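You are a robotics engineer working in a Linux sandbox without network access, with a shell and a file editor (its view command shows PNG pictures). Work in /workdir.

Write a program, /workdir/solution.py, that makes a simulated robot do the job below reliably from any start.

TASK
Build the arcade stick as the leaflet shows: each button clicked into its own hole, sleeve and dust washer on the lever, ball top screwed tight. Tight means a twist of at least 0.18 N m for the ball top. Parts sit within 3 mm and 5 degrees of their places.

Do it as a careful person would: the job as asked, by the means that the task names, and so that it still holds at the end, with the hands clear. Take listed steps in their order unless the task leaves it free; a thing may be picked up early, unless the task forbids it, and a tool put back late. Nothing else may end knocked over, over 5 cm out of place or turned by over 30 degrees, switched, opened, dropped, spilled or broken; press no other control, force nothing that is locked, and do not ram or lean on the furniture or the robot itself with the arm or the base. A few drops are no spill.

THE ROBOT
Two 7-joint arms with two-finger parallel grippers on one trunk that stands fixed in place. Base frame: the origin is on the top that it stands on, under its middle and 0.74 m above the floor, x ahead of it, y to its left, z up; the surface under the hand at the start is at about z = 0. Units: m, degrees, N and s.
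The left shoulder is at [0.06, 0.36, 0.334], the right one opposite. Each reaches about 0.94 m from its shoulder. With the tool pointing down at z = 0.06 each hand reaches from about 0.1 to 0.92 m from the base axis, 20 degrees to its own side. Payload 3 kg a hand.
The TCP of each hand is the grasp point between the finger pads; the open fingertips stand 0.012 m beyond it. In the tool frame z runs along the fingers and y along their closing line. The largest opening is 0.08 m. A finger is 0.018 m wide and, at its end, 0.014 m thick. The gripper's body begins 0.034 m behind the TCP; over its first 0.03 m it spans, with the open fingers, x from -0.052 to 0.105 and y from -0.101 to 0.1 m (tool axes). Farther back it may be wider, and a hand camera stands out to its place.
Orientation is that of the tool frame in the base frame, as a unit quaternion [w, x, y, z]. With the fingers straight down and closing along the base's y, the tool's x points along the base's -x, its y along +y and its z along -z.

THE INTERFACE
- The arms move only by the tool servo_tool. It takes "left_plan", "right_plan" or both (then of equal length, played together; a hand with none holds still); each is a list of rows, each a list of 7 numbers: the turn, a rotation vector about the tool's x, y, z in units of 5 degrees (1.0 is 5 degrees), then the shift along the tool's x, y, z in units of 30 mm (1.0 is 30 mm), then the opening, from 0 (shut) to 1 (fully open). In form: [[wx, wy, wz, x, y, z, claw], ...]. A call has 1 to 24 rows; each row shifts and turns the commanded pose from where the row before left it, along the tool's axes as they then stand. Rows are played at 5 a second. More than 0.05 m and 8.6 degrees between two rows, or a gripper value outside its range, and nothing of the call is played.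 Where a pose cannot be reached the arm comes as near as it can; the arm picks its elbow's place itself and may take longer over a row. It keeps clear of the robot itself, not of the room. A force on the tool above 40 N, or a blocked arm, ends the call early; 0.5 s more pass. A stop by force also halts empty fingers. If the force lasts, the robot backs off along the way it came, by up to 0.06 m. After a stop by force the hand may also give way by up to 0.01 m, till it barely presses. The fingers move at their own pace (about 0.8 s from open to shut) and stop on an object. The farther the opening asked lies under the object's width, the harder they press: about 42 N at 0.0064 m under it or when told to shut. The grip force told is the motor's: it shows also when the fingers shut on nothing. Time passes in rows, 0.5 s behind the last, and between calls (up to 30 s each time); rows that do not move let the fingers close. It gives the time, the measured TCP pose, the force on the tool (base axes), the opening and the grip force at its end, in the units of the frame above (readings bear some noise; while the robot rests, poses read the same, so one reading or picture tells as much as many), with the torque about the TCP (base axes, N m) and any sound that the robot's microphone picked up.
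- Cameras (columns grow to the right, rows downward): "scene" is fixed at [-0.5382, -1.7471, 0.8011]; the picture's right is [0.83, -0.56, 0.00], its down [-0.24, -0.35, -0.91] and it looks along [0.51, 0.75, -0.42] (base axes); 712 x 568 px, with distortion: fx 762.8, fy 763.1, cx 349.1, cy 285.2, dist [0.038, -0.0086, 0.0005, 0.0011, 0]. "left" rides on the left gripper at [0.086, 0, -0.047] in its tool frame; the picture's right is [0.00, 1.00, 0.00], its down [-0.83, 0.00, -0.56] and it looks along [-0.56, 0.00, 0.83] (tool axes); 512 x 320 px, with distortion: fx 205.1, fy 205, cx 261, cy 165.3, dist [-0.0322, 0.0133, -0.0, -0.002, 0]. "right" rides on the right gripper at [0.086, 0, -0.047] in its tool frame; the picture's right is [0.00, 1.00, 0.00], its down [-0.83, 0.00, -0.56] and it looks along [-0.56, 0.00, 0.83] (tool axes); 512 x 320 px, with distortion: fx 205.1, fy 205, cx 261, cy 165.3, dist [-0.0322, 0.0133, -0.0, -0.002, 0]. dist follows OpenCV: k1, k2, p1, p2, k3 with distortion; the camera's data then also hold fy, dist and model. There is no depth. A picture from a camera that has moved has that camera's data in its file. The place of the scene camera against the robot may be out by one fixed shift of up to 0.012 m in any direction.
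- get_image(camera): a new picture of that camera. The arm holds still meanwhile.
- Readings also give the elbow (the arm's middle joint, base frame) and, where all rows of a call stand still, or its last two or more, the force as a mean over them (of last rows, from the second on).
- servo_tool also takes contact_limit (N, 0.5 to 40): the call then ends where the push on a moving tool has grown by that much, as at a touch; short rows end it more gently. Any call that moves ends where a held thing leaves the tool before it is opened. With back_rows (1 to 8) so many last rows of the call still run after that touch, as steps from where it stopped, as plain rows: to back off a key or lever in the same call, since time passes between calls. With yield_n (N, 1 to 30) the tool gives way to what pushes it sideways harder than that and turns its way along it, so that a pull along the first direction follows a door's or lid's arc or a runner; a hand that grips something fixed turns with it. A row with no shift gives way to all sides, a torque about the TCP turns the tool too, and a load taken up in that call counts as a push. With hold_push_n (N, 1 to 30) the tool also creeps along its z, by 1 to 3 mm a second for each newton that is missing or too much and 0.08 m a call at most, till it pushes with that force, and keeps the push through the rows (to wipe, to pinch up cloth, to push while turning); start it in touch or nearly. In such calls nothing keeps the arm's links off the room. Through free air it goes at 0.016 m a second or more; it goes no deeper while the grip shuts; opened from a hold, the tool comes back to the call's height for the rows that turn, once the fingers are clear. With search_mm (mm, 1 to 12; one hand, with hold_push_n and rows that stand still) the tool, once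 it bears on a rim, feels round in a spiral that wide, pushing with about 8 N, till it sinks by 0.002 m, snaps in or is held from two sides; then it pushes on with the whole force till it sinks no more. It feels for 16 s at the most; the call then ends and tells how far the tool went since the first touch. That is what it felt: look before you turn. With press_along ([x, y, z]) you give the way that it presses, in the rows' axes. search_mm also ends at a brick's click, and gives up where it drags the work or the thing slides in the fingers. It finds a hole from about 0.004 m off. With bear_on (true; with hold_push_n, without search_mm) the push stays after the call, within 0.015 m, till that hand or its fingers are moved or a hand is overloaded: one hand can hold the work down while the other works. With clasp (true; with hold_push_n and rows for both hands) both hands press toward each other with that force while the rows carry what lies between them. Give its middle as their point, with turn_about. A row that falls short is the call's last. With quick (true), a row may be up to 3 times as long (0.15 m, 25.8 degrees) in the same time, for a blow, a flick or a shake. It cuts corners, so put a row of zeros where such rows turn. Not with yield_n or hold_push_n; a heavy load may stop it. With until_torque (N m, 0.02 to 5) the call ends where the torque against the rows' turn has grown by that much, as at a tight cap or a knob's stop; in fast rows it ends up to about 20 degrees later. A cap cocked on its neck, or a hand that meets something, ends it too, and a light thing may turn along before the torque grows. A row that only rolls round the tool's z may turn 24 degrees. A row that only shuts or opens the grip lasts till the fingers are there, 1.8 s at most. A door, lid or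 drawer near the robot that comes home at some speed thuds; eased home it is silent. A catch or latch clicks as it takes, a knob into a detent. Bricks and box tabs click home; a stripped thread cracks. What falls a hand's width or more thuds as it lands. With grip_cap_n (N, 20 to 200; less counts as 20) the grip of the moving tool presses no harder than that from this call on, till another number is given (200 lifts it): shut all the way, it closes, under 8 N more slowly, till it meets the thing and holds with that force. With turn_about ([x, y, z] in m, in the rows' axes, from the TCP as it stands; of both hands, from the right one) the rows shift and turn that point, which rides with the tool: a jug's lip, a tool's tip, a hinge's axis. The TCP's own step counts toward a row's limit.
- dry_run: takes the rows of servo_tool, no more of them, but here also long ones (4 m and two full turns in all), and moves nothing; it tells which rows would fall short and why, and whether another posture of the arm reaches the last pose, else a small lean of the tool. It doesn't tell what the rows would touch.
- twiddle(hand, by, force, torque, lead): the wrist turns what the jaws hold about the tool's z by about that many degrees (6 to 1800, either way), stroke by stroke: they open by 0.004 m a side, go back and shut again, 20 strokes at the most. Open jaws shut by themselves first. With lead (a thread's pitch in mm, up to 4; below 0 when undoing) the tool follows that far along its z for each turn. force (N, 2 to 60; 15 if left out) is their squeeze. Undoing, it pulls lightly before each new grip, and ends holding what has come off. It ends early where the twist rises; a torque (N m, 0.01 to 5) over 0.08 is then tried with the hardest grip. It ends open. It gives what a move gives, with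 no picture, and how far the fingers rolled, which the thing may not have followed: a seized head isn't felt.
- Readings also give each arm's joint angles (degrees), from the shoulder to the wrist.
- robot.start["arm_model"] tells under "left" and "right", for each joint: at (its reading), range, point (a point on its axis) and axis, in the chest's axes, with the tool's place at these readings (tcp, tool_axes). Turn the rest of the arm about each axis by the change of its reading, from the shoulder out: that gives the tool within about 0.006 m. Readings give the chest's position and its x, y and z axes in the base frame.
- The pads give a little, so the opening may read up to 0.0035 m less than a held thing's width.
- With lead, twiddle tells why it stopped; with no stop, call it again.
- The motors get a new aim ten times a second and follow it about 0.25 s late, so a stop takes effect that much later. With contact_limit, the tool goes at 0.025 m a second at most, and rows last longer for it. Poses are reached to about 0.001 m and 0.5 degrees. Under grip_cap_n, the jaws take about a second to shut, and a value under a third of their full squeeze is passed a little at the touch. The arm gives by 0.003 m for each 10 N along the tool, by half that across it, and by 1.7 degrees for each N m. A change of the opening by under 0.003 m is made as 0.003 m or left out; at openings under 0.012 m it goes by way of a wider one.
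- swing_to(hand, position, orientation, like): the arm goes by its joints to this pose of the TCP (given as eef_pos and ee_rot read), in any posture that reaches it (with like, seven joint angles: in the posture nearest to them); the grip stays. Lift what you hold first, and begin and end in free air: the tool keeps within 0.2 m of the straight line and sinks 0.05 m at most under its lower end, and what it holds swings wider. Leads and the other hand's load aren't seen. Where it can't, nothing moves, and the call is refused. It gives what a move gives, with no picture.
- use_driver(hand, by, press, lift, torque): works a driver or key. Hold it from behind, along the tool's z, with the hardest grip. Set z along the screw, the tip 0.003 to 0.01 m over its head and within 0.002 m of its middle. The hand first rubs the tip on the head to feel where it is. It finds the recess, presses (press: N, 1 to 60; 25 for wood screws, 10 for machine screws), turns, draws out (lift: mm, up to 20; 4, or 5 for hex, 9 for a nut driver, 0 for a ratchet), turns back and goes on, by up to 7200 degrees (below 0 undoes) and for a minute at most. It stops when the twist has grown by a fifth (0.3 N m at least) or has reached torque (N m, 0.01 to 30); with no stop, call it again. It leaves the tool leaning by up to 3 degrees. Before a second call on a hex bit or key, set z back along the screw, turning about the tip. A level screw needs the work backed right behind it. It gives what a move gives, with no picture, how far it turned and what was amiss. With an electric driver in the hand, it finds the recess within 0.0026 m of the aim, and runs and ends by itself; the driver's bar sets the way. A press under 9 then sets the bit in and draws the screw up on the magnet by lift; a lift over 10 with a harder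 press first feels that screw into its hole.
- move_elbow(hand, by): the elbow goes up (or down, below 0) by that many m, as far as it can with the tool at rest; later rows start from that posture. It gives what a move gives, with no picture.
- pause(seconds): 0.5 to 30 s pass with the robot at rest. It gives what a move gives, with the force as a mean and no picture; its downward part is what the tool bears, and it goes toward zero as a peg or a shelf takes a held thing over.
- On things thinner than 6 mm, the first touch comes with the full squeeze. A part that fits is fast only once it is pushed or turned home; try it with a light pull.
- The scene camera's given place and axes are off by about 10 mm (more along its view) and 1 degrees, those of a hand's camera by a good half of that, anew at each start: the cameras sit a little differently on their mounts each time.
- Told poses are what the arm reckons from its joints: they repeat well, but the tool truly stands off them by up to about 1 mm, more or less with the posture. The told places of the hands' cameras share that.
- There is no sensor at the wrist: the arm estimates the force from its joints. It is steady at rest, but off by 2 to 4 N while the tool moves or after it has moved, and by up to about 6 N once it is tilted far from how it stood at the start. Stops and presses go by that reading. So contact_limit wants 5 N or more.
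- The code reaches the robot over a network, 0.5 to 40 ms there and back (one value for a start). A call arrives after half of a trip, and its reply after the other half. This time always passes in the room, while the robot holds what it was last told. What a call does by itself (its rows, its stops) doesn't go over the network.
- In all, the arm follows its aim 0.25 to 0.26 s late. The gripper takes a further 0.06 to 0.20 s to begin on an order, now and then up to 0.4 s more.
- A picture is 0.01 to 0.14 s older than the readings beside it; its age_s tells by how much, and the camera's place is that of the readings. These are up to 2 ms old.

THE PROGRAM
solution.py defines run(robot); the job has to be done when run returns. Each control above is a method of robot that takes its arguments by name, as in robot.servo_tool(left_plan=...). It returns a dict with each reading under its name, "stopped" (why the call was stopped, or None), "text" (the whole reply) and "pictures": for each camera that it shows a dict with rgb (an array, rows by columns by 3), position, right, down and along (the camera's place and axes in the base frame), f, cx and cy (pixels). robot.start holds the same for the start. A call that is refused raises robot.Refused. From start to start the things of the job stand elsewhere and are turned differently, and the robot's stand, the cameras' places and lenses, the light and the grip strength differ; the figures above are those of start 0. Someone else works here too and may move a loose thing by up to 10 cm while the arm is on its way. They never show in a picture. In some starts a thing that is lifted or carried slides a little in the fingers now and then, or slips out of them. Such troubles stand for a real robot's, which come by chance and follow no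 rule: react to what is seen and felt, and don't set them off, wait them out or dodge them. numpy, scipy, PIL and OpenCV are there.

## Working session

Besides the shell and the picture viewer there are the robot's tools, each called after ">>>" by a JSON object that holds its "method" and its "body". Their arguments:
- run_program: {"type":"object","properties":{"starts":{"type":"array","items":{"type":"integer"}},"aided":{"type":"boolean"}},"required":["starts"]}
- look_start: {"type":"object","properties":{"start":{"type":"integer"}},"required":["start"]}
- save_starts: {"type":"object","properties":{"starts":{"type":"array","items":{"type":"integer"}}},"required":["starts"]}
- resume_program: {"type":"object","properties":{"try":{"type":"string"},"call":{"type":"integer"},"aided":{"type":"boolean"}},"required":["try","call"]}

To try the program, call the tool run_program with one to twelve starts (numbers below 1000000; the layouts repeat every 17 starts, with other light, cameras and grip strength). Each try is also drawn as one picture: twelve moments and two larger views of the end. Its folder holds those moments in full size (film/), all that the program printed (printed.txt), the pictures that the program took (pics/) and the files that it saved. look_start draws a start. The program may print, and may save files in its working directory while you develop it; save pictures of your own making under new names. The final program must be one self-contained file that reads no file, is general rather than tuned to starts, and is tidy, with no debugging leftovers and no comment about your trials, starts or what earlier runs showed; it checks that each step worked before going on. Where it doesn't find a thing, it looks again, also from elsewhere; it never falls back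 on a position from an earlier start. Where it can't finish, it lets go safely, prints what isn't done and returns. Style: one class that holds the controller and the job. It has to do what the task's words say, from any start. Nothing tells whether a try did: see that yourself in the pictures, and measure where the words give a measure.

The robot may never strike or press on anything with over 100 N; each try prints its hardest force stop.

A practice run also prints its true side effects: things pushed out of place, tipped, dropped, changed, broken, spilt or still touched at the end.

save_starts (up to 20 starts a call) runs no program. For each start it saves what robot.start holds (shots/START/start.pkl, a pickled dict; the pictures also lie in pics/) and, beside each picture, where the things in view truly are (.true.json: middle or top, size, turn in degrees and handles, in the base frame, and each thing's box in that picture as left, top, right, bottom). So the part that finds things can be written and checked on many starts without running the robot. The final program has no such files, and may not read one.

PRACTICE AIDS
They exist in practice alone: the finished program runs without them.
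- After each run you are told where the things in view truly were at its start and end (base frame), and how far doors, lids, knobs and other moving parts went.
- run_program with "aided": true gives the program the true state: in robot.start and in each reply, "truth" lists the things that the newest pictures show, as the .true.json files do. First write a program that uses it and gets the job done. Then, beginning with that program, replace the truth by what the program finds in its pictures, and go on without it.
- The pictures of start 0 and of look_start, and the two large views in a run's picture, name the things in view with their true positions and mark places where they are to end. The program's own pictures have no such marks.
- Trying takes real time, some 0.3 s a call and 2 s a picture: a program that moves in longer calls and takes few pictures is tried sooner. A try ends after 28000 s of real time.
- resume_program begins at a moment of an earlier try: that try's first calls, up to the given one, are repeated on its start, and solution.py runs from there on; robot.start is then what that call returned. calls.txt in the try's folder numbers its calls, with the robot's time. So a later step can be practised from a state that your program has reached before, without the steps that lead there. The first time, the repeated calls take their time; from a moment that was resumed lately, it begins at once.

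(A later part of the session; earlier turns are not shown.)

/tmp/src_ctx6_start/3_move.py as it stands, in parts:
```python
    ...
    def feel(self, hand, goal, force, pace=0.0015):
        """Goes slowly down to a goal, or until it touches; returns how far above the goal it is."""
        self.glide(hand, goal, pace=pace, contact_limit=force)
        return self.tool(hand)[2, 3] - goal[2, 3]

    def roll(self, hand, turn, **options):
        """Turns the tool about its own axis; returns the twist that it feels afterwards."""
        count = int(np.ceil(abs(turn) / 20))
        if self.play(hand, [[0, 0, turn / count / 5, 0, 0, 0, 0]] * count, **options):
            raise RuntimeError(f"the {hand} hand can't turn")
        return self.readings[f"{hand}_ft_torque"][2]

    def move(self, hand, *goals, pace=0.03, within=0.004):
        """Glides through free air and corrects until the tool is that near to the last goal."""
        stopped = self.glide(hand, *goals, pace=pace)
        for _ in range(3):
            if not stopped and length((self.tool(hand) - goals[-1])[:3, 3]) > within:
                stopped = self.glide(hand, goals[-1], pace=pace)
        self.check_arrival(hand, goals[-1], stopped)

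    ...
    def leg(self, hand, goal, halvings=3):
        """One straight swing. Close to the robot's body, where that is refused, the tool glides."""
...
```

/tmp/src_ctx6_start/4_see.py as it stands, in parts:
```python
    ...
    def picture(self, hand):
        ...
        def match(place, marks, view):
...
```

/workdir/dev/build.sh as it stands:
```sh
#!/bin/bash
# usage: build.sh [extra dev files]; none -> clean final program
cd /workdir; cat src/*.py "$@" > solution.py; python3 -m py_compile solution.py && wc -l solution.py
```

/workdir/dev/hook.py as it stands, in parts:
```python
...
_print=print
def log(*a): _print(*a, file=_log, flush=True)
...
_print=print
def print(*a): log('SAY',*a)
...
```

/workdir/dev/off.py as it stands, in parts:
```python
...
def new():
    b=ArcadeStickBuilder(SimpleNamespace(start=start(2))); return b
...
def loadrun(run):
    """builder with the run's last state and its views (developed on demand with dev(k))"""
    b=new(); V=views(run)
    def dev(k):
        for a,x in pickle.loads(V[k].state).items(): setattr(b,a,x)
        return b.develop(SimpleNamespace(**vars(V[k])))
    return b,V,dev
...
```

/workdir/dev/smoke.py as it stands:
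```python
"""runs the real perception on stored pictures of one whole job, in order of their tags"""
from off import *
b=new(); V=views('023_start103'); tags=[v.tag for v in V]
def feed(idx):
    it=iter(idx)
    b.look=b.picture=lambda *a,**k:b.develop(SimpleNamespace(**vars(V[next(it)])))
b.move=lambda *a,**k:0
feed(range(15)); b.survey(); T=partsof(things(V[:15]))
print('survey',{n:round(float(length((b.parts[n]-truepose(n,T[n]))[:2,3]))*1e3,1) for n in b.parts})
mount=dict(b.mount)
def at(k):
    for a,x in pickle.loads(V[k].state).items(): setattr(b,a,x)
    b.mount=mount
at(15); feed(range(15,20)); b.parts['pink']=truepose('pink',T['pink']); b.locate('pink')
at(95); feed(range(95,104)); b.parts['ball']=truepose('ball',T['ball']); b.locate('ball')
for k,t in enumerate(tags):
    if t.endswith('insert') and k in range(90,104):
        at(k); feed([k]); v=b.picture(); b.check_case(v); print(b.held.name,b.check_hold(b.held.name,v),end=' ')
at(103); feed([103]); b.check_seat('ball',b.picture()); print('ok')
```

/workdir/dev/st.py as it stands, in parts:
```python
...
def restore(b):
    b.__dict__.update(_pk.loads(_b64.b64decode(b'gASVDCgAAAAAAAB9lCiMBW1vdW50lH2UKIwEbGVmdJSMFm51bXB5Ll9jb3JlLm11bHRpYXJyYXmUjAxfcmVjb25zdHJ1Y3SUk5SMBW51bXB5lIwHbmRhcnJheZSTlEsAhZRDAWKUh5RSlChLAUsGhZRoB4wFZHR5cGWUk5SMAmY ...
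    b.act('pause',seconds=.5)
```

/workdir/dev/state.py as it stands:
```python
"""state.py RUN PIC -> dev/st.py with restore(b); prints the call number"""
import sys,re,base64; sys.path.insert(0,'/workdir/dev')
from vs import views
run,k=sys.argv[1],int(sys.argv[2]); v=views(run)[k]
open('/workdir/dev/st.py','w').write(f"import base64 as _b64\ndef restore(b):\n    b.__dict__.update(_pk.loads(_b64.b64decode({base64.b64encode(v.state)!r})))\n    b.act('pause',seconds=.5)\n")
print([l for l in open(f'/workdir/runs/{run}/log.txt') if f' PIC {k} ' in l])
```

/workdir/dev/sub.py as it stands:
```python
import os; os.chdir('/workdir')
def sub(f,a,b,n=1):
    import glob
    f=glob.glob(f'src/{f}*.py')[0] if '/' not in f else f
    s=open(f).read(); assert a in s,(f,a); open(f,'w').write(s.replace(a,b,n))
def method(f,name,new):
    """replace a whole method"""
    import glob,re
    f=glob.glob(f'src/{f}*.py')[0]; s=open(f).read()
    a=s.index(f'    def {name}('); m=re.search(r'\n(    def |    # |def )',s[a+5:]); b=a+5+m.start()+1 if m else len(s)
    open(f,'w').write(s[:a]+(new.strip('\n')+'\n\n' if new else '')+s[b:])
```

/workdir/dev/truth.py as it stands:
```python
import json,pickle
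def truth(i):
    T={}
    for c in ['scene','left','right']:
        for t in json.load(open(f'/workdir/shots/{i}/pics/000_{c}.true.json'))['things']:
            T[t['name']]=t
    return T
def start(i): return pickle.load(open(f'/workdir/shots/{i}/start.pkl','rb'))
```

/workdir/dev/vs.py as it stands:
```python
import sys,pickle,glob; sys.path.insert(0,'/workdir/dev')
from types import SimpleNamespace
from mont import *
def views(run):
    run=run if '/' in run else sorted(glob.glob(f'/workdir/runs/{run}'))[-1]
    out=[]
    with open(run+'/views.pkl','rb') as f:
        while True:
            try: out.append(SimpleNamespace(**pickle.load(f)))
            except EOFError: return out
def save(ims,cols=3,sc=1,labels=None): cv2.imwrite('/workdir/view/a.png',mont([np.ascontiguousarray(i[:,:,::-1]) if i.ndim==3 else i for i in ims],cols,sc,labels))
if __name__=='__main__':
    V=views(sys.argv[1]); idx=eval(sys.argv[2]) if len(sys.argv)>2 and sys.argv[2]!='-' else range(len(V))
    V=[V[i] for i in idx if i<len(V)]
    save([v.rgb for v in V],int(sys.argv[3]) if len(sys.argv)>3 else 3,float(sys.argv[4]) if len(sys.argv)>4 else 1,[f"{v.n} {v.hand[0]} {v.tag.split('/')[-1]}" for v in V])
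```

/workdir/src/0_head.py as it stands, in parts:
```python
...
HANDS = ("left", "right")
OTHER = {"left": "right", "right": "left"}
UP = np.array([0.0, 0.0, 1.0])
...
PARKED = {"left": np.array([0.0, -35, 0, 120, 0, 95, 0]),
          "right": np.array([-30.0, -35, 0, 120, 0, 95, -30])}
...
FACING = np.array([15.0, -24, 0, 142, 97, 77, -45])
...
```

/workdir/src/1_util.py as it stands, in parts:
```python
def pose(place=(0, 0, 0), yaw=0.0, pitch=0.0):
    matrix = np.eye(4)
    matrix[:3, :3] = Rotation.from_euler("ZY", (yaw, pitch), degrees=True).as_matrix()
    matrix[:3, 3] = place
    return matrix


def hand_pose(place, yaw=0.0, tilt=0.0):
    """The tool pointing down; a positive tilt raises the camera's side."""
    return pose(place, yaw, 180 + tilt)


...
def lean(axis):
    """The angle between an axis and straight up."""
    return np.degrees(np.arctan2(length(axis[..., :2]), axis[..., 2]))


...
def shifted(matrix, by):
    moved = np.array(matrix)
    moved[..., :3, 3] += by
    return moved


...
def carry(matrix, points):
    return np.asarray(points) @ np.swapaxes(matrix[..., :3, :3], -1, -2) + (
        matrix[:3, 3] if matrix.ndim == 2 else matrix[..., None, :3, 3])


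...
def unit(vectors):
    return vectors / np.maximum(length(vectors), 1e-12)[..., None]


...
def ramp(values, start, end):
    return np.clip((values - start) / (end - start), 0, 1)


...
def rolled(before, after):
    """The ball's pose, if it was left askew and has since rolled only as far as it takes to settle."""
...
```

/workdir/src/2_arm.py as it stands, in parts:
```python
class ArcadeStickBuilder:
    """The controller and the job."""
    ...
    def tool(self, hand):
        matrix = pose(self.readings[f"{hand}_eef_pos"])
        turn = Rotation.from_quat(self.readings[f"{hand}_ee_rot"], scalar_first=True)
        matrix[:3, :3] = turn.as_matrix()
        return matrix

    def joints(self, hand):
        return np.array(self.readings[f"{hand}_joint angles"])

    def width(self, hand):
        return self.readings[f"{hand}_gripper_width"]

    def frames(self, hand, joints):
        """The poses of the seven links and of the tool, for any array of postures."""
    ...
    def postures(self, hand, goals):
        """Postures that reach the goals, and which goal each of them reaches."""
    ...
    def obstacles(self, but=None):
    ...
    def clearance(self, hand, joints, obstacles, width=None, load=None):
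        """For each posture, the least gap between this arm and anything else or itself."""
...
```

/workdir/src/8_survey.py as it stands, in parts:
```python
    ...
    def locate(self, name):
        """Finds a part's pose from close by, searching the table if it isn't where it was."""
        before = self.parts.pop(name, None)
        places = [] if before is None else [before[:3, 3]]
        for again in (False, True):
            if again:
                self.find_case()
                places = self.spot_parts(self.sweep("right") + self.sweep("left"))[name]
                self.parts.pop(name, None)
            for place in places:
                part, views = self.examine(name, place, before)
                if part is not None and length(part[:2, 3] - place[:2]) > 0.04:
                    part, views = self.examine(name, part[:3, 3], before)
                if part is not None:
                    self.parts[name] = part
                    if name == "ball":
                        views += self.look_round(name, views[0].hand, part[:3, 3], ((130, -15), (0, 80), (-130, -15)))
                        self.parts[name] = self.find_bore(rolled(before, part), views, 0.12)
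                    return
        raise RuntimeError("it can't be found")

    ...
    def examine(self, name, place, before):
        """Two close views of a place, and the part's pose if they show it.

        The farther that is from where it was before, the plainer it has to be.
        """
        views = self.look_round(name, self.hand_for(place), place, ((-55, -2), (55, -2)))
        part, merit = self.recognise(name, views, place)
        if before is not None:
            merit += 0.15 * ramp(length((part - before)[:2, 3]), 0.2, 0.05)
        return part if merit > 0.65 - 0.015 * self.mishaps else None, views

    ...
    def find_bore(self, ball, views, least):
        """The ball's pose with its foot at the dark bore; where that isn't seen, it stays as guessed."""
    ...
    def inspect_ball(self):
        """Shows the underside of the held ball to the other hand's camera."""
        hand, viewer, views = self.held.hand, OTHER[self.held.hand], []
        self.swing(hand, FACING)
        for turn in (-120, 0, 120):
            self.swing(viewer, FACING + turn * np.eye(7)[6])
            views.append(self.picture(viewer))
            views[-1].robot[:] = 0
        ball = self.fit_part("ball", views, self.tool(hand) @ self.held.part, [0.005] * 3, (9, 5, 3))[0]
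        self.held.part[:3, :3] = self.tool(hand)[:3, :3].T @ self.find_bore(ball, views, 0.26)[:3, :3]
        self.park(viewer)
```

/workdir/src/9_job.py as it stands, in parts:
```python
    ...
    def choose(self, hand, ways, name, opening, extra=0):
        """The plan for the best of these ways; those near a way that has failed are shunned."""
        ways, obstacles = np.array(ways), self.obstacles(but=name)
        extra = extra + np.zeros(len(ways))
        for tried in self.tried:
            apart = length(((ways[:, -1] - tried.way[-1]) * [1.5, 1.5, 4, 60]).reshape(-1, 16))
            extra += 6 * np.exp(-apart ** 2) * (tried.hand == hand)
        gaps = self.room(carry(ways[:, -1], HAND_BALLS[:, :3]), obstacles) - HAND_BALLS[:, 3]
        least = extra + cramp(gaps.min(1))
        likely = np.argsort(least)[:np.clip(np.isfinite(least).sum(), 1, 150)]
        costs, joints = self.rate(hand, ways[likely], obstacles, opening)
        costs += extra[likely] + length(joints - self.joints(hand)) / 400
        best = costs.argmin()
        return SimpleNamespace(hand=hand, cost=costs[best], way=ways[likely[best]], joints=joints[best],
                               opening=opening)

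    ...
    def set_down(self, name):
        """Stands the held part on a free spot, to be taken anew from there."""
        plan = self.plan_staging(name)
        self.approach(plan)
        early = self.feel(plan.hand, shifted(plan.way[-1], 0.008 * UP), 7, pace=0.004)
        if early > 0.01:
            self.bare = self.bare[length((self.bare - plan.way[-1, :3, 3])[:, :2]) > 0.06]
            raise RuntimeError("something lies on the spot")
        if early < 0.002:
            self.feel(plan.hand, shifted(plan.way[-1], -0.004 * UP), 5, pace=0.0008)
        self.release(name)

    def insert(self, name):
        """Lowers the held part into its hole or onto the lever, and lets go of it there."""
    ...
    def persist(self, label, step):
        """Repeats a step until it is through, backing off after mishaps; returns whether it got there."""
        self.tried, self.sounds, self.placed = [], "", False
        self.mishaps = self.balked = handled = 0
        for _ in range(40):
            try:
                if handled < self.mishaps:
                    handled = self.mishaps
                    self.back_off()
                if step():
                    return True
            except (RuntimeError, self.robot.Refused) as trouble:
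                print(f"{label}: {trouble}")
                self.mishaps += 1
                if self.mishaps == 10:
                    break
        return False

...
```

>>> {"method": "resume_program", "body": {"try": "032_start310", "call": 403, "aided": true}}

```text
start 310: the program ran to its end; ended at 630 s after 14 calls; force stops 2, the hardest at 40 N; side effects: none; picture: runs/035_start310/film.png
truly, at the start (base frame, m): arcade stick case middle [0.33, -0.109, 0.044], turned -87.0 degrees; shaft sleeve middle [0.446, -0.096, 0.015], turned -80.0 degrees; dust washer middle [0.268, 0.125, 0.023], turned 113.0 degrees; orange arcade button middle [0.241, -0.341, 0.017], turned -93.0 degrees; pink arcade button middle [0.106, -0.175, 0.017], turned 127.0 degrees; white arcade button middle [0.469, -0.315, 0.017], turned 1.0 degrees; teal arcade button middle [0.199, -0.24, 0.017], turned 31.0 degrees; blue arcade button middle [0.192, -0.179, 0.017], turned -67.0 degrees; yellow arcade button middle [0.441, -0.383, 0.017], turned -80.0 degrees; ball top middle [0.156, 0.165, 0.017], turned -66.0 degrees; arcade stick leaflet middle [0.574, -0.062, 0.133], turned -90.0 degrees; gamepad leaflet middle [0.469, -0.66, 0.133], turned -90.0 degrees; blue plug middle [0.414, 0.209, 0.006], turned 90.0 degrees; peg block middle [0.268, 0.125, 0.014], turned -67.0 degrees; blue plug middle [0.414, 0.264, 0.006], turned 90.0 degrees
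truly, at the end (base frame, m): arcade stick case middle [0.33, -0.109, 0.044], turned -87.0 degrees; shaft sleeve middle [0.333, -0.031, 0.063], turned -56.0 degrees; dust washer middle [0.333, -0.031, 0.053], turned 91.0 degrees; orange arcade button middle [0.325, -0.155, 0.046], turned -79.0 degrees; pink arcade button middle [0.366, -0.2, 0.045], turned 159.0 degrees; white arcade button middle [0.308, -0.116, 0.045], turned 133.0 degrees; teal arcade button middle [0.367, -0.159, 0.045], turned -4.0 degrees; blue arcade button middle [0.324, -0.197, 0.045], turned -73.0 degrees; yellow arcade button middle [0.351, -0.12, 0.045], turned -51.0 degrees; ball top middle [0.38, -0.372, 0.016], turned -77.0 degrees; gamepad leaflet middle [0.469, -0.661, 0.133], turned -90.0 degrees; arcade stick leaflet middle [0.574, -0.062, 0.133], turned -90.0 degrees
618.3 [ 0.4494 -0.0687  0.5061] 0.0 (array([ 205.1, -451.1, -302.4]), 136)
619.8 [ 0.4748 -0.1523  0.3359] 0.0 (array([ 238.5, -318.6,  -35.2]), 136)
621.1 [ 0.4693 -0.2607  0.2155] 0.0 (array([ 192.3, -110.6,  104.7]), 136)
622.5 [ 0.453  -0.3518  0.1408] 0.0 (array([ 77.8,  33.9, 118.8]), 136)
623.8 [ 0.436  -0.3994  0.0898] 0.0 (array([-21.7,  58.6,  73.7]), 136)
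626.9 [ 0.449  -0.0687  0.5078] 0.0 (array([ 206.9, -452. , -302.5]), 136)
629.9 [ 0.4353 -0.3993  0.0903] 0.0 (array([-21.4,  57.6,  74.5]), 136)
```

```bash
cd /workdir && python3 dev/state.py 032_start316 63 && cat > dev/e30.py <<'EOF'
def run(robot):
    b=ArcadeStickBuilder(robot); restore(b); h='left'; b.held=None
    def show(tag):
        v=b.picture(h); t=[t for t in v.truth if t['name'].startswith('ball')]
        _print(tag,b.readings['time'],b.tool(h)[:3,3],b.width(h),t and ((carry(np.linalg.inv(v.tool),t[0]['centre'])*1e3).round(1),t[0]['tilt']))
    top=b.tool(h)
    for k in range(3):
        b.feel(h, shifted(top,(0.016-top[2,3])*UP), 5, pace=0.0008); show('down')
        b.move(h, top)
    b.move(h, shifted(top,.04*UP)); q=b.joints(h)
    for k in range(3):
        b.leg(h,FACING); b.leg(h,q); show('swung')
EOF
dev/build.sh dev/hook.py dev/st.py dev/e30.py
```

```text
['  #319 PIC 63 right persist/advance/inspect_ball\n']
1663 solution.py
```

>>> {"method": "resume_program", "body": {"try": "032_start316", "call": 323, "aided": true}}

```text
start 316: the program ran to its end; ended at 518 s after 20 calls; force stops 0; side effects: arcade ball is still touched; picture: runs/036_start316/film.png
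truly, at the start (base frame, m): arcade stick case middle [0.367, -0.403, 0.044], turned -89.0 degrees; shaft sleeve middle [0.568, -0.221, 0.015], turned 148.0 degrees; dust washer middle [0.33, -0.215, 0.023], turned 90.0 degrees; orange arcade button middle [0.247, -0.511, 0.017], turned 180.0 degrees; pink arcade button middle [0.252, -0.591, 0.017], turned -43.0 degrees; white arcade button middle [0.18, -0.509, 0.017], turned -61.0 degrees; teal arcade button middle [0.094, -0.561, 0.017], turned -56.0 degrees; blue arcade button middle [0.359, -0.632, 0.017], turned 130.0 degrees; yellow arcade button middle [0.128, -0.664, 0.017], turned -159.0 degrees; ball top middle [0.138, -0.245, 0.017], turned 54.0 degrees; wiring chart middle [0.639, 0.16, 0.14], turned -90.0 degrees; blue plug middle [0.414, -0.091, 0.006], turned 90.0 degrees; blue plug middle [0.414, -0.036, 0.006], turned 90.0 degrees; green plug middle [0.414, 0.021, 0.006], turned 90.0 degrees; switch board middle [0.51, 0.16, 0.031], turned -90.0 degrees; green plug middle [0.414, 0.076, 0.006], turned 90.0 degrees
truly, at the end (base frame, m): arcade stick case middle [0.367, -0.403, 0.044], turned -89.0 degrees; shaft sleeve middle [0.374, -0.325, 0.063], turned 47.0 degrees; dust washer middle [0.374, -0.325, 0.053], turned 88.0 degrees; orange arcade button middle [0.36, -0.449, 0.045], turned -144.0 degrees; pink arcade button middle [0.4, -0.495, 0.045], turned -50.0 degrees; white arcade button middle [0.346, -0.409, 0.045], turned -96.0 degrees; teal arcade button middle [0.402, -0.454, 0.045], turned -142.0 degrees; blue arcade button middle [0.358, -0.49, 0.045], turned 96.0 degrees; yellow arcade button middle [0.388, -0.414, 0.045], turned -31.0 degrees; ball top middle [0.226,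 -0.13, 0.067], turned 14.0 degrees; blue lead middle [0.294, -0.064, 0.003]; peg block middle [0.33, -0.215, 0.014], turned -90.0 degrees; blue plug middle [0.414, -0.091, 0.006], turned 90.0 degrees; green lead middle [0.294, 0.048, 0.003]; blue plug middle [0.414, -0.036, 0.006], turned 90.0 degrees; green plug middle [0.414, 0.021, 0.006], turned 90.0 degrees
down 490.0 [ 0.2296 -0.1304  0.0208] 0.0332 (array([ 0.2, -0.4,  4.1]), 1)
down 494.1 [ 0.2301 -0.1299  0.0208] 0.0332 (array([0.7, 0.1, 3.9]), 1)
down 498.1 [ 0.2301 -0.1304  0.0206] 0.0332 (array([-0.3, -0.4,  4.2]), 1)
swung 505.9 [ 0.2287 -0.1305  0.07  ] 0.0329 (array([-1.1, -0.5,  3.9]), 7)
swung 512.0 [ 0.2289 -0.1302  0.0701] 0.0329 (array([-0.4, -0.2,  3.6]), 7)
swung 518.1 [ 0.2287 -0.1302  0.0697] 0.0328 (array([-1.3, -0.2,  3.6]), 9)
```

```bash
cd /workdir
cat dev/mock.py | head -60; cat > dev/t_corner.py <<'EOF'
import sys; sys.path.insert(0,'/workdir/dev')
from off import *
for run,p in (('032_start310',(.165,-.294,.0165)),('032_start316',(-.007,-.068,.0165))):
    b,V,dev=loadrun(run); dev(len(V)-1); b.held=None
    for h in HANDS: b.readings[h+'_joint angles']=PARKED[h]
    b.parts['ball']=pose(p); obs=b.obstacles(but='ball'); out=[]
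    for h,tilt,g in product(HANDS,(-48,-42,-34,-26,-18,0,18,34,42,48,54,60,66),[(0,0,.004),(.0065,0,.008),(-.0065,0,.008)]):
        yaws=np.arange(0,360,8); T=np.array([hand_pose(p,y,tilt)@pose(-np.array(g)) for y in yaws])
        q,i=b.postures(h,T)
        if not len(i): continue
        gap=b.clearance(h,q,obs,.048,np.zeros((0,4))); k=gap.argmax(); out.append((gap[k],h,tilt,g,yaws[i[k]],q[k].round()))
    out.sort(key=lambda o:-o[0]); print(run)
    for o in out[:14]: print('%.4f'%o[0],*o[1:])
EOF
python3 dev/t_corner.py
```

```text
"""kinematics-only mock: python3 mock.py LAYOUTS [v]  (perception stubbed, planning real)"""
import sys,glob,time,os,pickle; sys.path.insert(0,'/workdir/dev'); os.chdir('/tmp')
import off
from truth import start
G={}; exec(compile(''.join(open(f).read() for f in sorted(glob.glob('/workdir/src/*.py'))+['/workdir/dev/hook.py']),'/workdir/solution.py','exec'),G)
P=print; globals().update({k:v for k,v in G.items() if not k.startswith('__') and k!='print'})
class Fake:
    class Refused(Exception): pass
    def __init__(s,i): s.start=start(i); s.start['pictures']={}
    def set(s,h,q):
        T=s.b.frames(h,q)[7]; return {h+'_joint angles':q,h+'_eef_pos':T[:3,3],h+'_ee_rot':Rotation.from_matrix(T[:3,:3]).as_quat(scalar_first=True),'stopped':None,'text':''}
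    def swing_to(s,hand,position,orientation,like): return s.set(hand,np.array(like))
    def dry_run(s,**k): return {}
    def pause(s,**k): return {'stopped':None}
    def servo_tool(s,**k):
        b=s.b; h='left' if 'left_plan' in k else 'right'; T=b.tool(h); q=b.joints(h); r=np.array(k[h+'_plan']); assert len(r)<=24
        pull=len(r)==4 and r[0,6]==0 and -.05<r[0,5]<0
        for w in r*(not pull):
            D=pose(w[3:6]*.03); D[:3,:3]=Rotation.from_rotvec(w[:3]*5,degrees=True).as_matrix(); T=T@D
            q=b.solve(h,T[None],q[None],5)[0][0]
        o=s.set(h,q); w=r[-1,6]*.08
        o[h+'_gripper_width']=w or 2*SHAPES[s.name].radius-.001; o['heard']='snap' if k.get('contact_limit',0)>15 else ''; o[h+'_ft_torque']=[0,0,.4*(w==0)]; o[h+'_ft_force']=[0,0,-12*pull]
        return o
def make(i):
    b0,V,T=off.load(i); f=f'/tmp/room{i}.pkl'
    if not os.path.exists(f):
        b0.map_room([V[k] for k in(1,2,3,8,9,10)]); pickle.dump({k:getattr(b0,k) for k in('scenery','leaflets','block','bare','case')},open(f,'wb'))
    r=Fake(i); b=r.b=ArcadeStickBuilder(r); b.__dict__.update(pickle.load(open(f,'rb')))
    for h in HANDS: b.readings.update(r.set(h,PARKED[h]))
    b.parts={n:off.truepose(n,t) for n,t in off.partsof(T).items()}
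    b.picture=lambda h:SimpleNamespace(tool=b.tool(h),hand=h,truth=None,width=0,robot=np.zeros(1))
    b.fit_part=lambda n,v,g,*a,**k:(g,np.ones(len(v))); b.fit_case=lambda v,g,*a:g
    b.check_hold=lambda *a:True; b.find_bore=lambda p,*v:p; b.find_case=lambda:0
    loc=b.locate
    def locate(n):
        r.name=n; p=r.p=b.parts.setdefault(n,getattr(r,"p",0)).copy(); b.recognise=lambda *a:(p,1)
        if p[2,3]<SHAPES[n].foot and p[2,2]>.9: p[2,3]=SHAPES[n].foot
        loc(n)
    b.locate=locate
    return b
def play(b,n):
    out=[]; ap=ArcadeStickBuilder.approach
    def approach(p):
        out.append('%s%s %.1f t%.0f r%.0f'%(sys._getframe(1).f_code.co_name[:2],p.hand[0].upper()+'f'*int(abs(p.joints[4])>100),p.cost,*np.degrees(np.arcsin(p.way[-1][2,:2])))); ap(b,p)
    b.approach=approach; G['print']=lambda *a:out.append('!'+a[0].split(':')[-1]) if 'N m' not in a[0] else 0
    if b.persist(n,partial(b.advance,n)): b.done.append(n)
    else: out=out[:6]+['FAIL']; b.held=None; b.load={h:np.zeros((0,4)) for h in HANDS}
    return out
if __name__=='__main__':
    for i in eval(sys.argv[1]):
        b=make(i); t0=time.time()
        for n in SHAPES:
            o=play(b,n)
            if len(sys.argv)>2 or any(x[:2] in('se','FA') or x[0]=='!' or float(x.split()[1])>8 for x in o): P(i,n,*o,sep=' | ')
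    P(time.time()-t0)
032_start310
0.0039 left -26 (-0.0065, 0, 0.008) 184 [  59.   51.   18.   93.   15.   45. -116.]
0.0039 right -26 (-0.0065, 0, 0.008) 184 [ -7.  35.  30. 153. 156. -23.  42.]
0.0035 left -34 (0.0065, 0, 0.008) 184 [  56.   53.   21.   91.   21.   50. -121.]
0.0035 right -34 (0.0065, 0, 0.008) 184 [-10.  41.  31. 149. 159. -30.  38.]
0.0028 right 54 (-0.0065, 0, 0.008) 48 [ 39.  19.   1. 165.  -9.  51.   1.]
0.0027 left 54 (-0.0065, 0, 0.008) 48 [ 35.  58.  45. 107.  64.  16.  44.]
0.0012 left 54 (0, 0, 0.004) 8 [53. 60. 21. 84. 38. 62. 48.]
0.0012 right 54 (0, 0, 0.004) 8 [ 17.  20.   3. 164.  12.  49.   0.]
-0.0011 left 48 (0.0065, 0, 0.008) 48 [ 39.  56.  42. 108.  59.  14.  51.]
-0.0011 right 48 (0.0065, 0, 0.008) 48 [ 38.  18.   0. 167. -10.  44.   1.]
-0.0018 left -34 (0, 0, 0.004) 176 [  58.   55.   19.   86.   18.   56. -125.]
-0.0018 right -34 (0, 0, 0.004) 184 [ -9.  42.  29. 148. 159. -30.  37.]
-0.0021 left -34 (-0.0065, 0, 0.008) 168 [  60.   58.   18.   80.   16.   63. -130.]
-0.0021 right -34 (-0.0065, 0, 0.008) 176 [-16.  43.  31. 148. 159. -30.  40.]
032_start316
0.0042 left 48 (0.0065, 0, 0.008) 312 [ 74.  38.  13. 119.  22.  65.  22.]
0.0042 right 48 (0.0065, 0, 0.008) 312 [ 86.  17.   2. 168. 139.  52.  -5.]
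-0.0007 left 42 (0.0065, 0, 0.008) 312 [ 75.  35.  13. 123.  22.  58.  23.]
-0.0007 right 42 (0.0065, 0, 0.008) 312 [ 93.  15.  -0. 167. 142.  44.  -2.]
-0.0007 left 54 (0.0065, 0, 0.008) 312 [ 73.  42.  13. 114.  23.  72.  22.]
-0.0007 right 54 (0.0065, 0, 0.008) 312 [ 76.  21.   5. 168. 134.  59. -10.]
-0.0021 left -34 (-0.0065, 0, 0.008) 80 [  83.   35.   16.  120.  -11.   61. -173.]
-0.0021 right -34 (-0.0065, 0, 0.008) 80 [ 102.   14.    4.  164. -151.   33. -183.]
-0.0027 right 48 (0, 0, 0.004) 304 [ 80.  17.  10. 169. 150.  51.  -7.]
-0.0051 left -34 (0, 0, 0.004) 112 [  76.   33.   17.  125.    5.   54. -159.]
-0.0054 left 42 (0, 0, 0.004) 304 [ 78.  35.  12. 122.  18.  61.  20.]
-0.0054 right 42 (0, 0, 0.004) 304 [ 87.  15.   7. 167. 153.  43.  -3.]
-0.0058 left 42 (-0.0065, 0, 0.008) 296 [ 81.  35.  11. 120.  14.  64.  18.]
-0.0063 left 48 (0, 0, 0.004) 304 [ 77.  39.  12. 117.  18.  68.  20.]
```

```bash
cd /workdir && grep -h "^find_bore" runs/03[12]_*/log.txt runs/029*/log.txt | python3 -c "
import sys,re
o=[]
for l in sys.stdin:
    m=re.match(r'find_bore \S+ (\S+) \[.*?\] (\S+) TRUE \[(.*?)\] tilt (\d+)',l)
    if m and float(m[3].split(',')[2])<.2: o.append((int(m[4]),round(float(m[1]),2),round(float(m[2]))))
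o.sort(); print(o)"; grep -n "^find_bore\|PIC" runs/032_start310/log.txt | tail -42 | cut -c1-60 | grep -B1 find_bore | grep -v "^--" | paste - - | cut -c1-130; cat src/4_see.py | head -120
```

```text
[(0, 0.0, 0), (0, 0.01, 0), (0, 0.01, 0), (0, 0.01, 0), (0, 0.01, 0), (0, 0.01, 0), (0, 0.01, 0), (0, 0.02, 0), (0, 0.02, 0), (0, 0.02, 0), (0, 0.03, 0), (0, 0.03, 0), (0, 0.05, 0), (0, 0.05, 0), (0, 0.08, 68), (0, 0.09, 69), (0, 0.12, 0), (0, 0.12, 57), (0, 0.15, 68), (0, 0.17, 54), (0, 0.18, 67), (0, 0.23, 0), (38, 0.02, 42), (38, 0.04, 0), (38, 0.05, 0), (38, 0.08, 0), (38, 0.08, 0), (38, 0.13, 35), (38, 0.13, 55), (38, 0.16, 41), (38, 0.18, 34), (62, 0.15, 0), (91, 0.39, 95), (112, 0.23, 116), (112, 0.3, 114), (112, 0.37, 114), (136, 0.43, 140), (136, 0.48, 138), (136, 0.5, 139), (137, 0.38, 145), (137, 0.43, 141), (137, 0.44, 139), (137, 0.5, 138), (137, 0.5, 139)]
677:  #463 PIC 100 left st/advance/locate/look_round	678:find_bore [0.1s] 0.11662611970317359 [-0. -0.  1.] 1.693
704:  #480 PIC 105 left st/advance/locate/look_round	705:find_bore [0.1s] 0.1219378749192968 [-0.442  -0.7156  0.
753:  #512 PIC 110 left st/advance/locate/look_round	754:find_bore [0.1s] 0.18498112740493927 [ 0.4026 -0.8269  0
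788:  #535 PIC 116 left st/advance/locate/look_round	789:find_bore [0.1s] 0.08686313020744686 [ 0.4019 -0.8399  0
816:  #553 PIC 121 left st/advance/locate/look_round	817:find_bore [0.1s] 0.08137817769072024 [ 0.4001 -0.8379  0
844:  #571 PIC 126 left st/advance/locate/look_round	845:find_bore [0.1s] 0.15326508357891838 [ 0.3498 -0.8559  0
887:  #596 PIC 132 left st/advance/locate/look_round	888:find_bore [0.1s] 0.17288970854927804 [-0.7846  0.2061  0
    # Pictures

    def picture(self, hand):
        shot = self.act("get_image", camera=hand)["pictures"][hand]
        told = pose(shot["position"])
        told[:3, :3] = np.transpose([shot["right"], shot["down"], shot["along"]])
        lens = np.array([[shot["f"], 0, shot["cx"]], [0, shot.get("fy", shot["f"]), shot["cy"]],
                         [0, 0, 1]])
        return self.develop(SimpleNamespace(
            hand=hand, rgb=np.asarray(shot["rgb"]), told=told, lens=lens,
            distortion=np.array(shot.get("dist", np.zeros(5)), float), tool=self.tool(hand),
            width=self.width(hand), joints={side: self.joints(side) for side in HANDS}))

    def develop(self, view):
        """Balances the colours on the grey fingers and adds the maps that the searches need."""
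        fingers = [(0.009, side * (view.width / 2 + y), z)
                   for side in (-1, 1) for y, z in ((0.013, -0.017), (0.016, -0.024))]
        greys = sample(blur(view.rgb, 2), self.pixels(view, carry(view.tool, [fingers])))[0]
        white = self.white[view.hand] = self.white[view.hand] + greys.sum(0) * (self.held is None)
        view.image = view.rgb * (white.mean() / white)
        view.hue, view.saturation, value = cv2.split(
            cv2.cvtColor(blur(view.image, 0.7), cv2.COLOR_RGB2HSV))
        view.value = value / view.image.mean()
        view.like = cache(lambda name: self.likeness(view, name))
        grey = view.image.mean(2)
        view.vivid = blur(3 * view.image - 2 * grey[..., None], 0.7)
        view.lines = blur(grey, 0.6) - blur(grey, 1.2)
        view.robot = np.zeros(grey.shape, np.float32)
        for hand in HANDS:
            own = hand == view.hand
            centres, radii = self.balls(hand, view.joints[hand][None], view.width if own else OPENING,
                                        np.zeros((0, 4)))
            for centre, radius in zip(carry(np.linalg.inv(self.eye(view)), centres[0]), radii):
                if centre[2] > 0.4 * length(centre) + radius:
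                    rim = centre + radius * circle(12) @ facing(centre)[:3, :3].T
                    cv2.fillConvexPoly(view.robot, project(view, rim).round().astype(np.int32), 1)
        return view

    def eye(self, view, mount=None):
        return view.told @ nudged(np.eye(4), self.mount[view.hand] if mount is None else mount)

    def pixels(self, view, points):
        return project(view, carry(np.linalg.inv(self.eye(view)), points))

    def shown(self, view, pixels, on_robot=False):
        """Whether pixels lie in the picture and, unless they are meant to be on it, off the robot."""
        inside = ((pixels > 2) & (pixels < np.array(view.rgb.shape[1::-1]) - 3)).all(-1)
        column, row = np.moveaxis((pixels * inside[..., None]).round().astype(int), -1, 0)
        return inside & (view.robot[row, column] <= on_robot)

    def gather(self, views, points, images):
        """The mean of the images at each point, over the views that see it, and how many do."""
        total, count = 0, 0
        for view, image in zip(views, images):
            pixels = self.pixels(view, points)
            seen = self.shown(view, pixels) & ~self.hidden(view, points)
            total, count = total + sample(image, pixels) * seen, count + seen
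        return total / np.maximum(count, 1), count

    def hidden(self, view, points):
        """Whether the panel or a leaflet lies between the camera and each point."""
        behind = np.zeros(np.shape(points)[:-1], bool)
        plates = [] if self.case is None else [(shifted(self.case, -0.003 * UP), CASE)]
        for plate, halves in plates + [(leaflet, LEAFLET) for leaflet in self.leaflets]:
            eye, ends = (carry(np.linalg.inv(plate), ends) for ends in (self.eye(view)[:3, 3], points))
            beyond = ends[..., 2:] / eye[2]
            crossing = (ends - eye * beyond) / np.maximum(1 - beyond, 1)
            behind |= (beyond[..., 0] < 0) & (np.abs(crossing) < halves + 0.002).all(-1)
        return behind

    def spot(self, views, name, halves, height):
        """The pose of the level rectangle that is most like the named thing, and its score."""
        points = lattice(np.arange(-0.15, 0.85, 0.005), np.arange(-1.1, 0.7, 0.005), height)
        like = self.gather(views, points, [view.like(name) for view in views])[0]
        patch, scores = lattice(*[np.arange(-36, 37) * 0.005] * 2, 0), []
        for yaw in range(0, 180, 5):
            beyond = (np.abs(carry(pose(yaw=-yaw), patch)) - halves)[..., :2].max(-1)
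            inside, around = beyond < 0, (beyond >= 0) & (beyond < 0.02)
            scores.append(cv2.filter2D(like, -1, inside / inside.sum() - around / around.sum()))
        turn, x, y = np.unravel_index(np.argmax(scores), np.shape(scores))
        return pose(points[x, y], 5 * turn), np.max(scores)

    def align(self, views, things, give, reaches, state=None):
        """Fits a state so that the marks of some things fall on what the pictures show.

        A thing is a pair of functions. place(state, view) is its pose in the camera's frame.
        marks(view, that pose) gives its points, their tangents, and a response to rows of pixels
        across them, which peaks at the mark and passes 1 if that is plain. give is how far each
        entry of the state may plausibly be from zero, reaches how many pixels each round searches.
        Returns the state and, for each thing and view, the share of marks that are met.
        """
        def match(place, marks, view):
            thing, steps = place(state, view), np.arange(-reach, reach + 0.01, 0.125)
            points, tangents, respond = marks(view, thing)
            pixels = project(view, carry(thing, points))
            across = unit(project(view, carry(thing, points + 1e-4 * tangents)) - pixels) @ [[0, -1], [1, 0]]
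            response = respond(pixels[:, None] + steps[:, None] * across[:, None], across[:, None])
            peak = (response * (1 - 0.25 * (steps / reach) ** 2 * (reach > 2))).argmax(1)
            plain = (response.max(1) > 1) & (peak > 0) & (peak < len(steps) - 1)
            lines = np.c_[points, across, (pixels * across).sum(1) + steps[peak], plain]
            return lines[self.shown(view, pixels, on_robot=marks == self.pad_marks)]

        def misses(trial):
            return [(project(view, carry(place(trial, view), lines[:, :3])) * lines[:, 3:5]).sum(1) - lines[:, 5]
                    for (place, _, view), lines in zip(sights, matches)]

        sights = [(*thing, view) for thing, view in product(things, views)]
        state = np.zeros(len(give)) if state is None else np.array(state)
        for reach in reaches:
            matches = [match(*sight) for sight in sights]
            plain = np.concatenate(matches)[:, 6]
            for scale in (reach, reach / 3, reach / 5):
                miss = np.concatenate(misses(state))
                slopes = np.array([np.concatenate(misses(state + 1e-3 * step)) - miss
                                   for step in np.diag(give)]) * 1e3
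                weighted = slopes * plain / (1 + (miss / scale) ** 2)
                state -= give * np.linalg.solve(weighted @ slopes.T + np.eye(len(give)),
                                                weighted @ miss + state / give)
        self.last = matches, misses(state)
        return state, np.array([(lines[:, 6] / (1 + (miss / 0.4 / reach) ** 4)).sum() / max(len(miss), 12)
```

```bash
cd /workdir && cat > dev/t_set.py <<'EOF'
"""ball set-downs: release lean, roll"""
import sys,re; sys.path.insert(0,'/workdir/dev')
from off import *
b=new()
for f in sum((sorted(glob.glob(f'/workdir/runs/{r}*/log.txt')) for r in sys.argv[1:]),[]):
    L=open(f).read().split('\n'); q={}; ax=None; st=0
    for l in L:
        m=re.search(r"swing (.) n0 .*'dq \d+', (\[.*?\])",l)
        if m: h={'l':'left','r':'right'}[m[1]]; q[h]=np.array(eval(m[2]))
        m=re.match(r'find_bore \S+ (\S+) \[(.*?)\] (\S+)',l)
        if m and q and any(abs(x[4]-97)<3 and abs(x[3]-142)<3 for x in q.values()):
            viewer=h; H=OTHER[h]; ax=b.frames(H,q[H])[7][:3,:3].T@np.array(m[2].split(),float); st=1; sc=float(m[1])
        m=re.search(r"servo . n\d+ \[(.*?)\].*'contact_limit': 5",l)
        if m and st==1: T=b.frames(H,q[H])[7]; p=np.array(m[1].split(),float)+.004*T[:3,2]; st=2; touch='stopped' in l
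        m=re.match(r'recognise \S+ ball \(array\(\[(.*?)\]\).*?(tilt \d+|$)',l)
        if m and st==2:
            st=0; a=T[:3,:3]@ax; d=np.array(eval(m[1]))-p; fw=unit(np.cross(T[:3,1],UP))
            print(f.split('/')[-2],'sc %.2f'%sc,'tilt %.0f'%np.degrees(np.arcsin(T[2,0])),'lean %.0f'%lean(a),'axis(fw,y)',np.array([a@fw,a@T[:3,1]]),'z %.4f'%p[2],touch,'roll(fw,y)',np.array([d@fw,d@T[:3,1]])*1e3,m[2])
EOF
python3 dev/t_set.py 029 031 032
```

```text
029_start208 sc 0.53 tilt 6 lean 65 axis(fw,y) [ 0.19 -0.88] z 0.0177 True roll(fw,y) [-17.49   1.31] tilt 62
029_start208 sc 0.50 tilt 26 lean 44 axis(fw,y) [-0.37  0.58] z 0.0159 True roll(fw,y) [ 1.33 -0.47] tilt 38
029_start208 sc 0.68 tilt -0 lean 29 axis(fw,y) [0.18 0.45] z 0.0168 True roll(fw,y) [-0.33  1.42] tilt 38
029_start208 sc 0.62 tilt -0 lean 27 axis(fw,y) [ 0.18 -0.41] z 0.0174 True roll(fw,y) [ 1.56 -1.47] tilt 38
029_start208 sc 0.70 tilt -25 lean 1 axis(fw,y) [ 0.   -0.02] z 0.0153 True roll(fw,y) [-0.64 -0.57] tilt 0
031_start221 sc 0.21 tilt -0 lean 70 axis(fw,y) [-0.02  0.94] z 0.0165 True roll(fw,y) [2.85 5.81] tilt 136
031_start221 sc 0.17 tilt -0 lean 73 axis(fw,y) [-0.    0.96] z 0.0167 True roll(fw,y) [-2.99 -0.47] tilt 137
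031_start221 sc 0.16 tilt -0 lean 71 axis(fw,y) [-0.04  0.95] z 0.0168 True roll(fw,y) [-3.69 -5.62] tilt 136
031_start221 sc 0.19 tilt 6 lean 70 axis(fw,y) [-0.02  0.94] z 0.0164 True roll(fw,y) [-5.21 -2.06] tilt 137
031_start221 sc 0.17 tilt 5 lean 72 axis(fw,y) [0.02 0.95] z 0.0167 True roll(fw,y) [2.85 7.21] tilt 136
031_start221 sc 0.15 tilt 5 lean 75 axis(fw,y) [0.01 0.96] z 0.0165 True roll(fw,y) [-4.11 -0.56] tilt 137
031_start221 sc 0.11 tilt 48 lean 98 axis(fw,y) [-0.99 -0.01] z 0.0162 True roll(fw,y) [1.49 6.43] tilt 91
031_start221 sc 0.50 tilt 55 lean 7 axis(fw,y) [-0.09  0.06] z 0.0159 True roll(fw,y) [ 3.33 -0.49] tilt 0
031_start230 sc 0.35 tilt 42 lean 47 axis(fw,y) [-0.48  0.54] z 0.0126 True roll(fw,y) [-7.46 -3.29] tilt 38
031_start230 sc 0.52 tilt 40 lean 4 axis(fw,y) [ 0.01 -0.05] z 0.0152 True roll(fw,y) [-3.61  0.95] tilt 0
032_start310 sc 0.26 tilt 27 lean 69 axis(fw,y) [-0.32 -0.88] z 0.0135 False roll(fw,y) [-39.05  -8.  ] tilt 137
032_start317 sc 0.61 tilt -17 lean 1 axis(fw,y) [-0.    0.02] z 0.0166 True roll(fw,y) [-1.34 -0.6 ] tilt 0
```

```bash
cd /workdir && python3 - <<'EOF'
import sys; sys.path.insert(0,'dev')
from sub import *
sub('8_','rolled(before, part), views, 0.12)','rolled(before, part), views, 0.2)')
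sub('8_','self.find_bore(ball, views, 0.26)','self.find_bore(ball, views, 0.3)')
sub('8_','merit > 0.65 - 0.015 * self.mishaps','merit > 0.65 - 0.15 * ramp(self.mishaps, 0, 10)')
sub('9_','''            if name == "ball":
                self.inspect_ball()''','''            if name == "ball" and self.tried:
                self.inspect_ball()''')
sub('9_','extra += 6 * np.exp(-apart ** 2)','extra += max(tried.cost, 6) * np.exp(-apart ** 2)')
sub('9_','shifted(plan.way[-1], -0.004 * UP), 5, pace=0.0008','shifted(plan.way[-1], -0.008 * UP), 5, pace=0.0008')
sub('9_','for _ in range(40):','for _ in range(60):')
sub('9_','self.mishaps == 10','self.mishaps == 14')
EOF
python3 dev/smoke.py | tail -3; python3 dev/mock.py '[16,0,10,4]'; dev/build.sh dev/hook.py
```

```text
survey {'ball': 0.3, 'washer': 1.0, 'sleeve': 0.9, 'white': 0.5, 'orange': 0.7, 'blue': 1.2, 'yellow': 0.3, 'teal': 1.0, 'pink': 1.0}
washer True ball True ok
16 | orange | taRf 14.3 t-9 r0 | seR 3.7 t-9 r0 | taL 1.5 t-0 r0 | inL 2.2 t-0 r0 | hoL 0.4 t-0 r0
0 | blue | taR 11.4 t54 r0 | seR 3.9 t54 r0 | taR 0.1 t-0 r0 | inR 2.3 t-0 r-0 | hoR 0.6 t-0 r0
10 | ball | taL 6.3 t-26 r0 | seL 4.8 t-26 r-0 | taL 0.2 t-0 r-0 | inL 1.1 t-0 r-0 | hoL 1.2 t-0 r-0
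19.31280779838562
1647 solution.py
```

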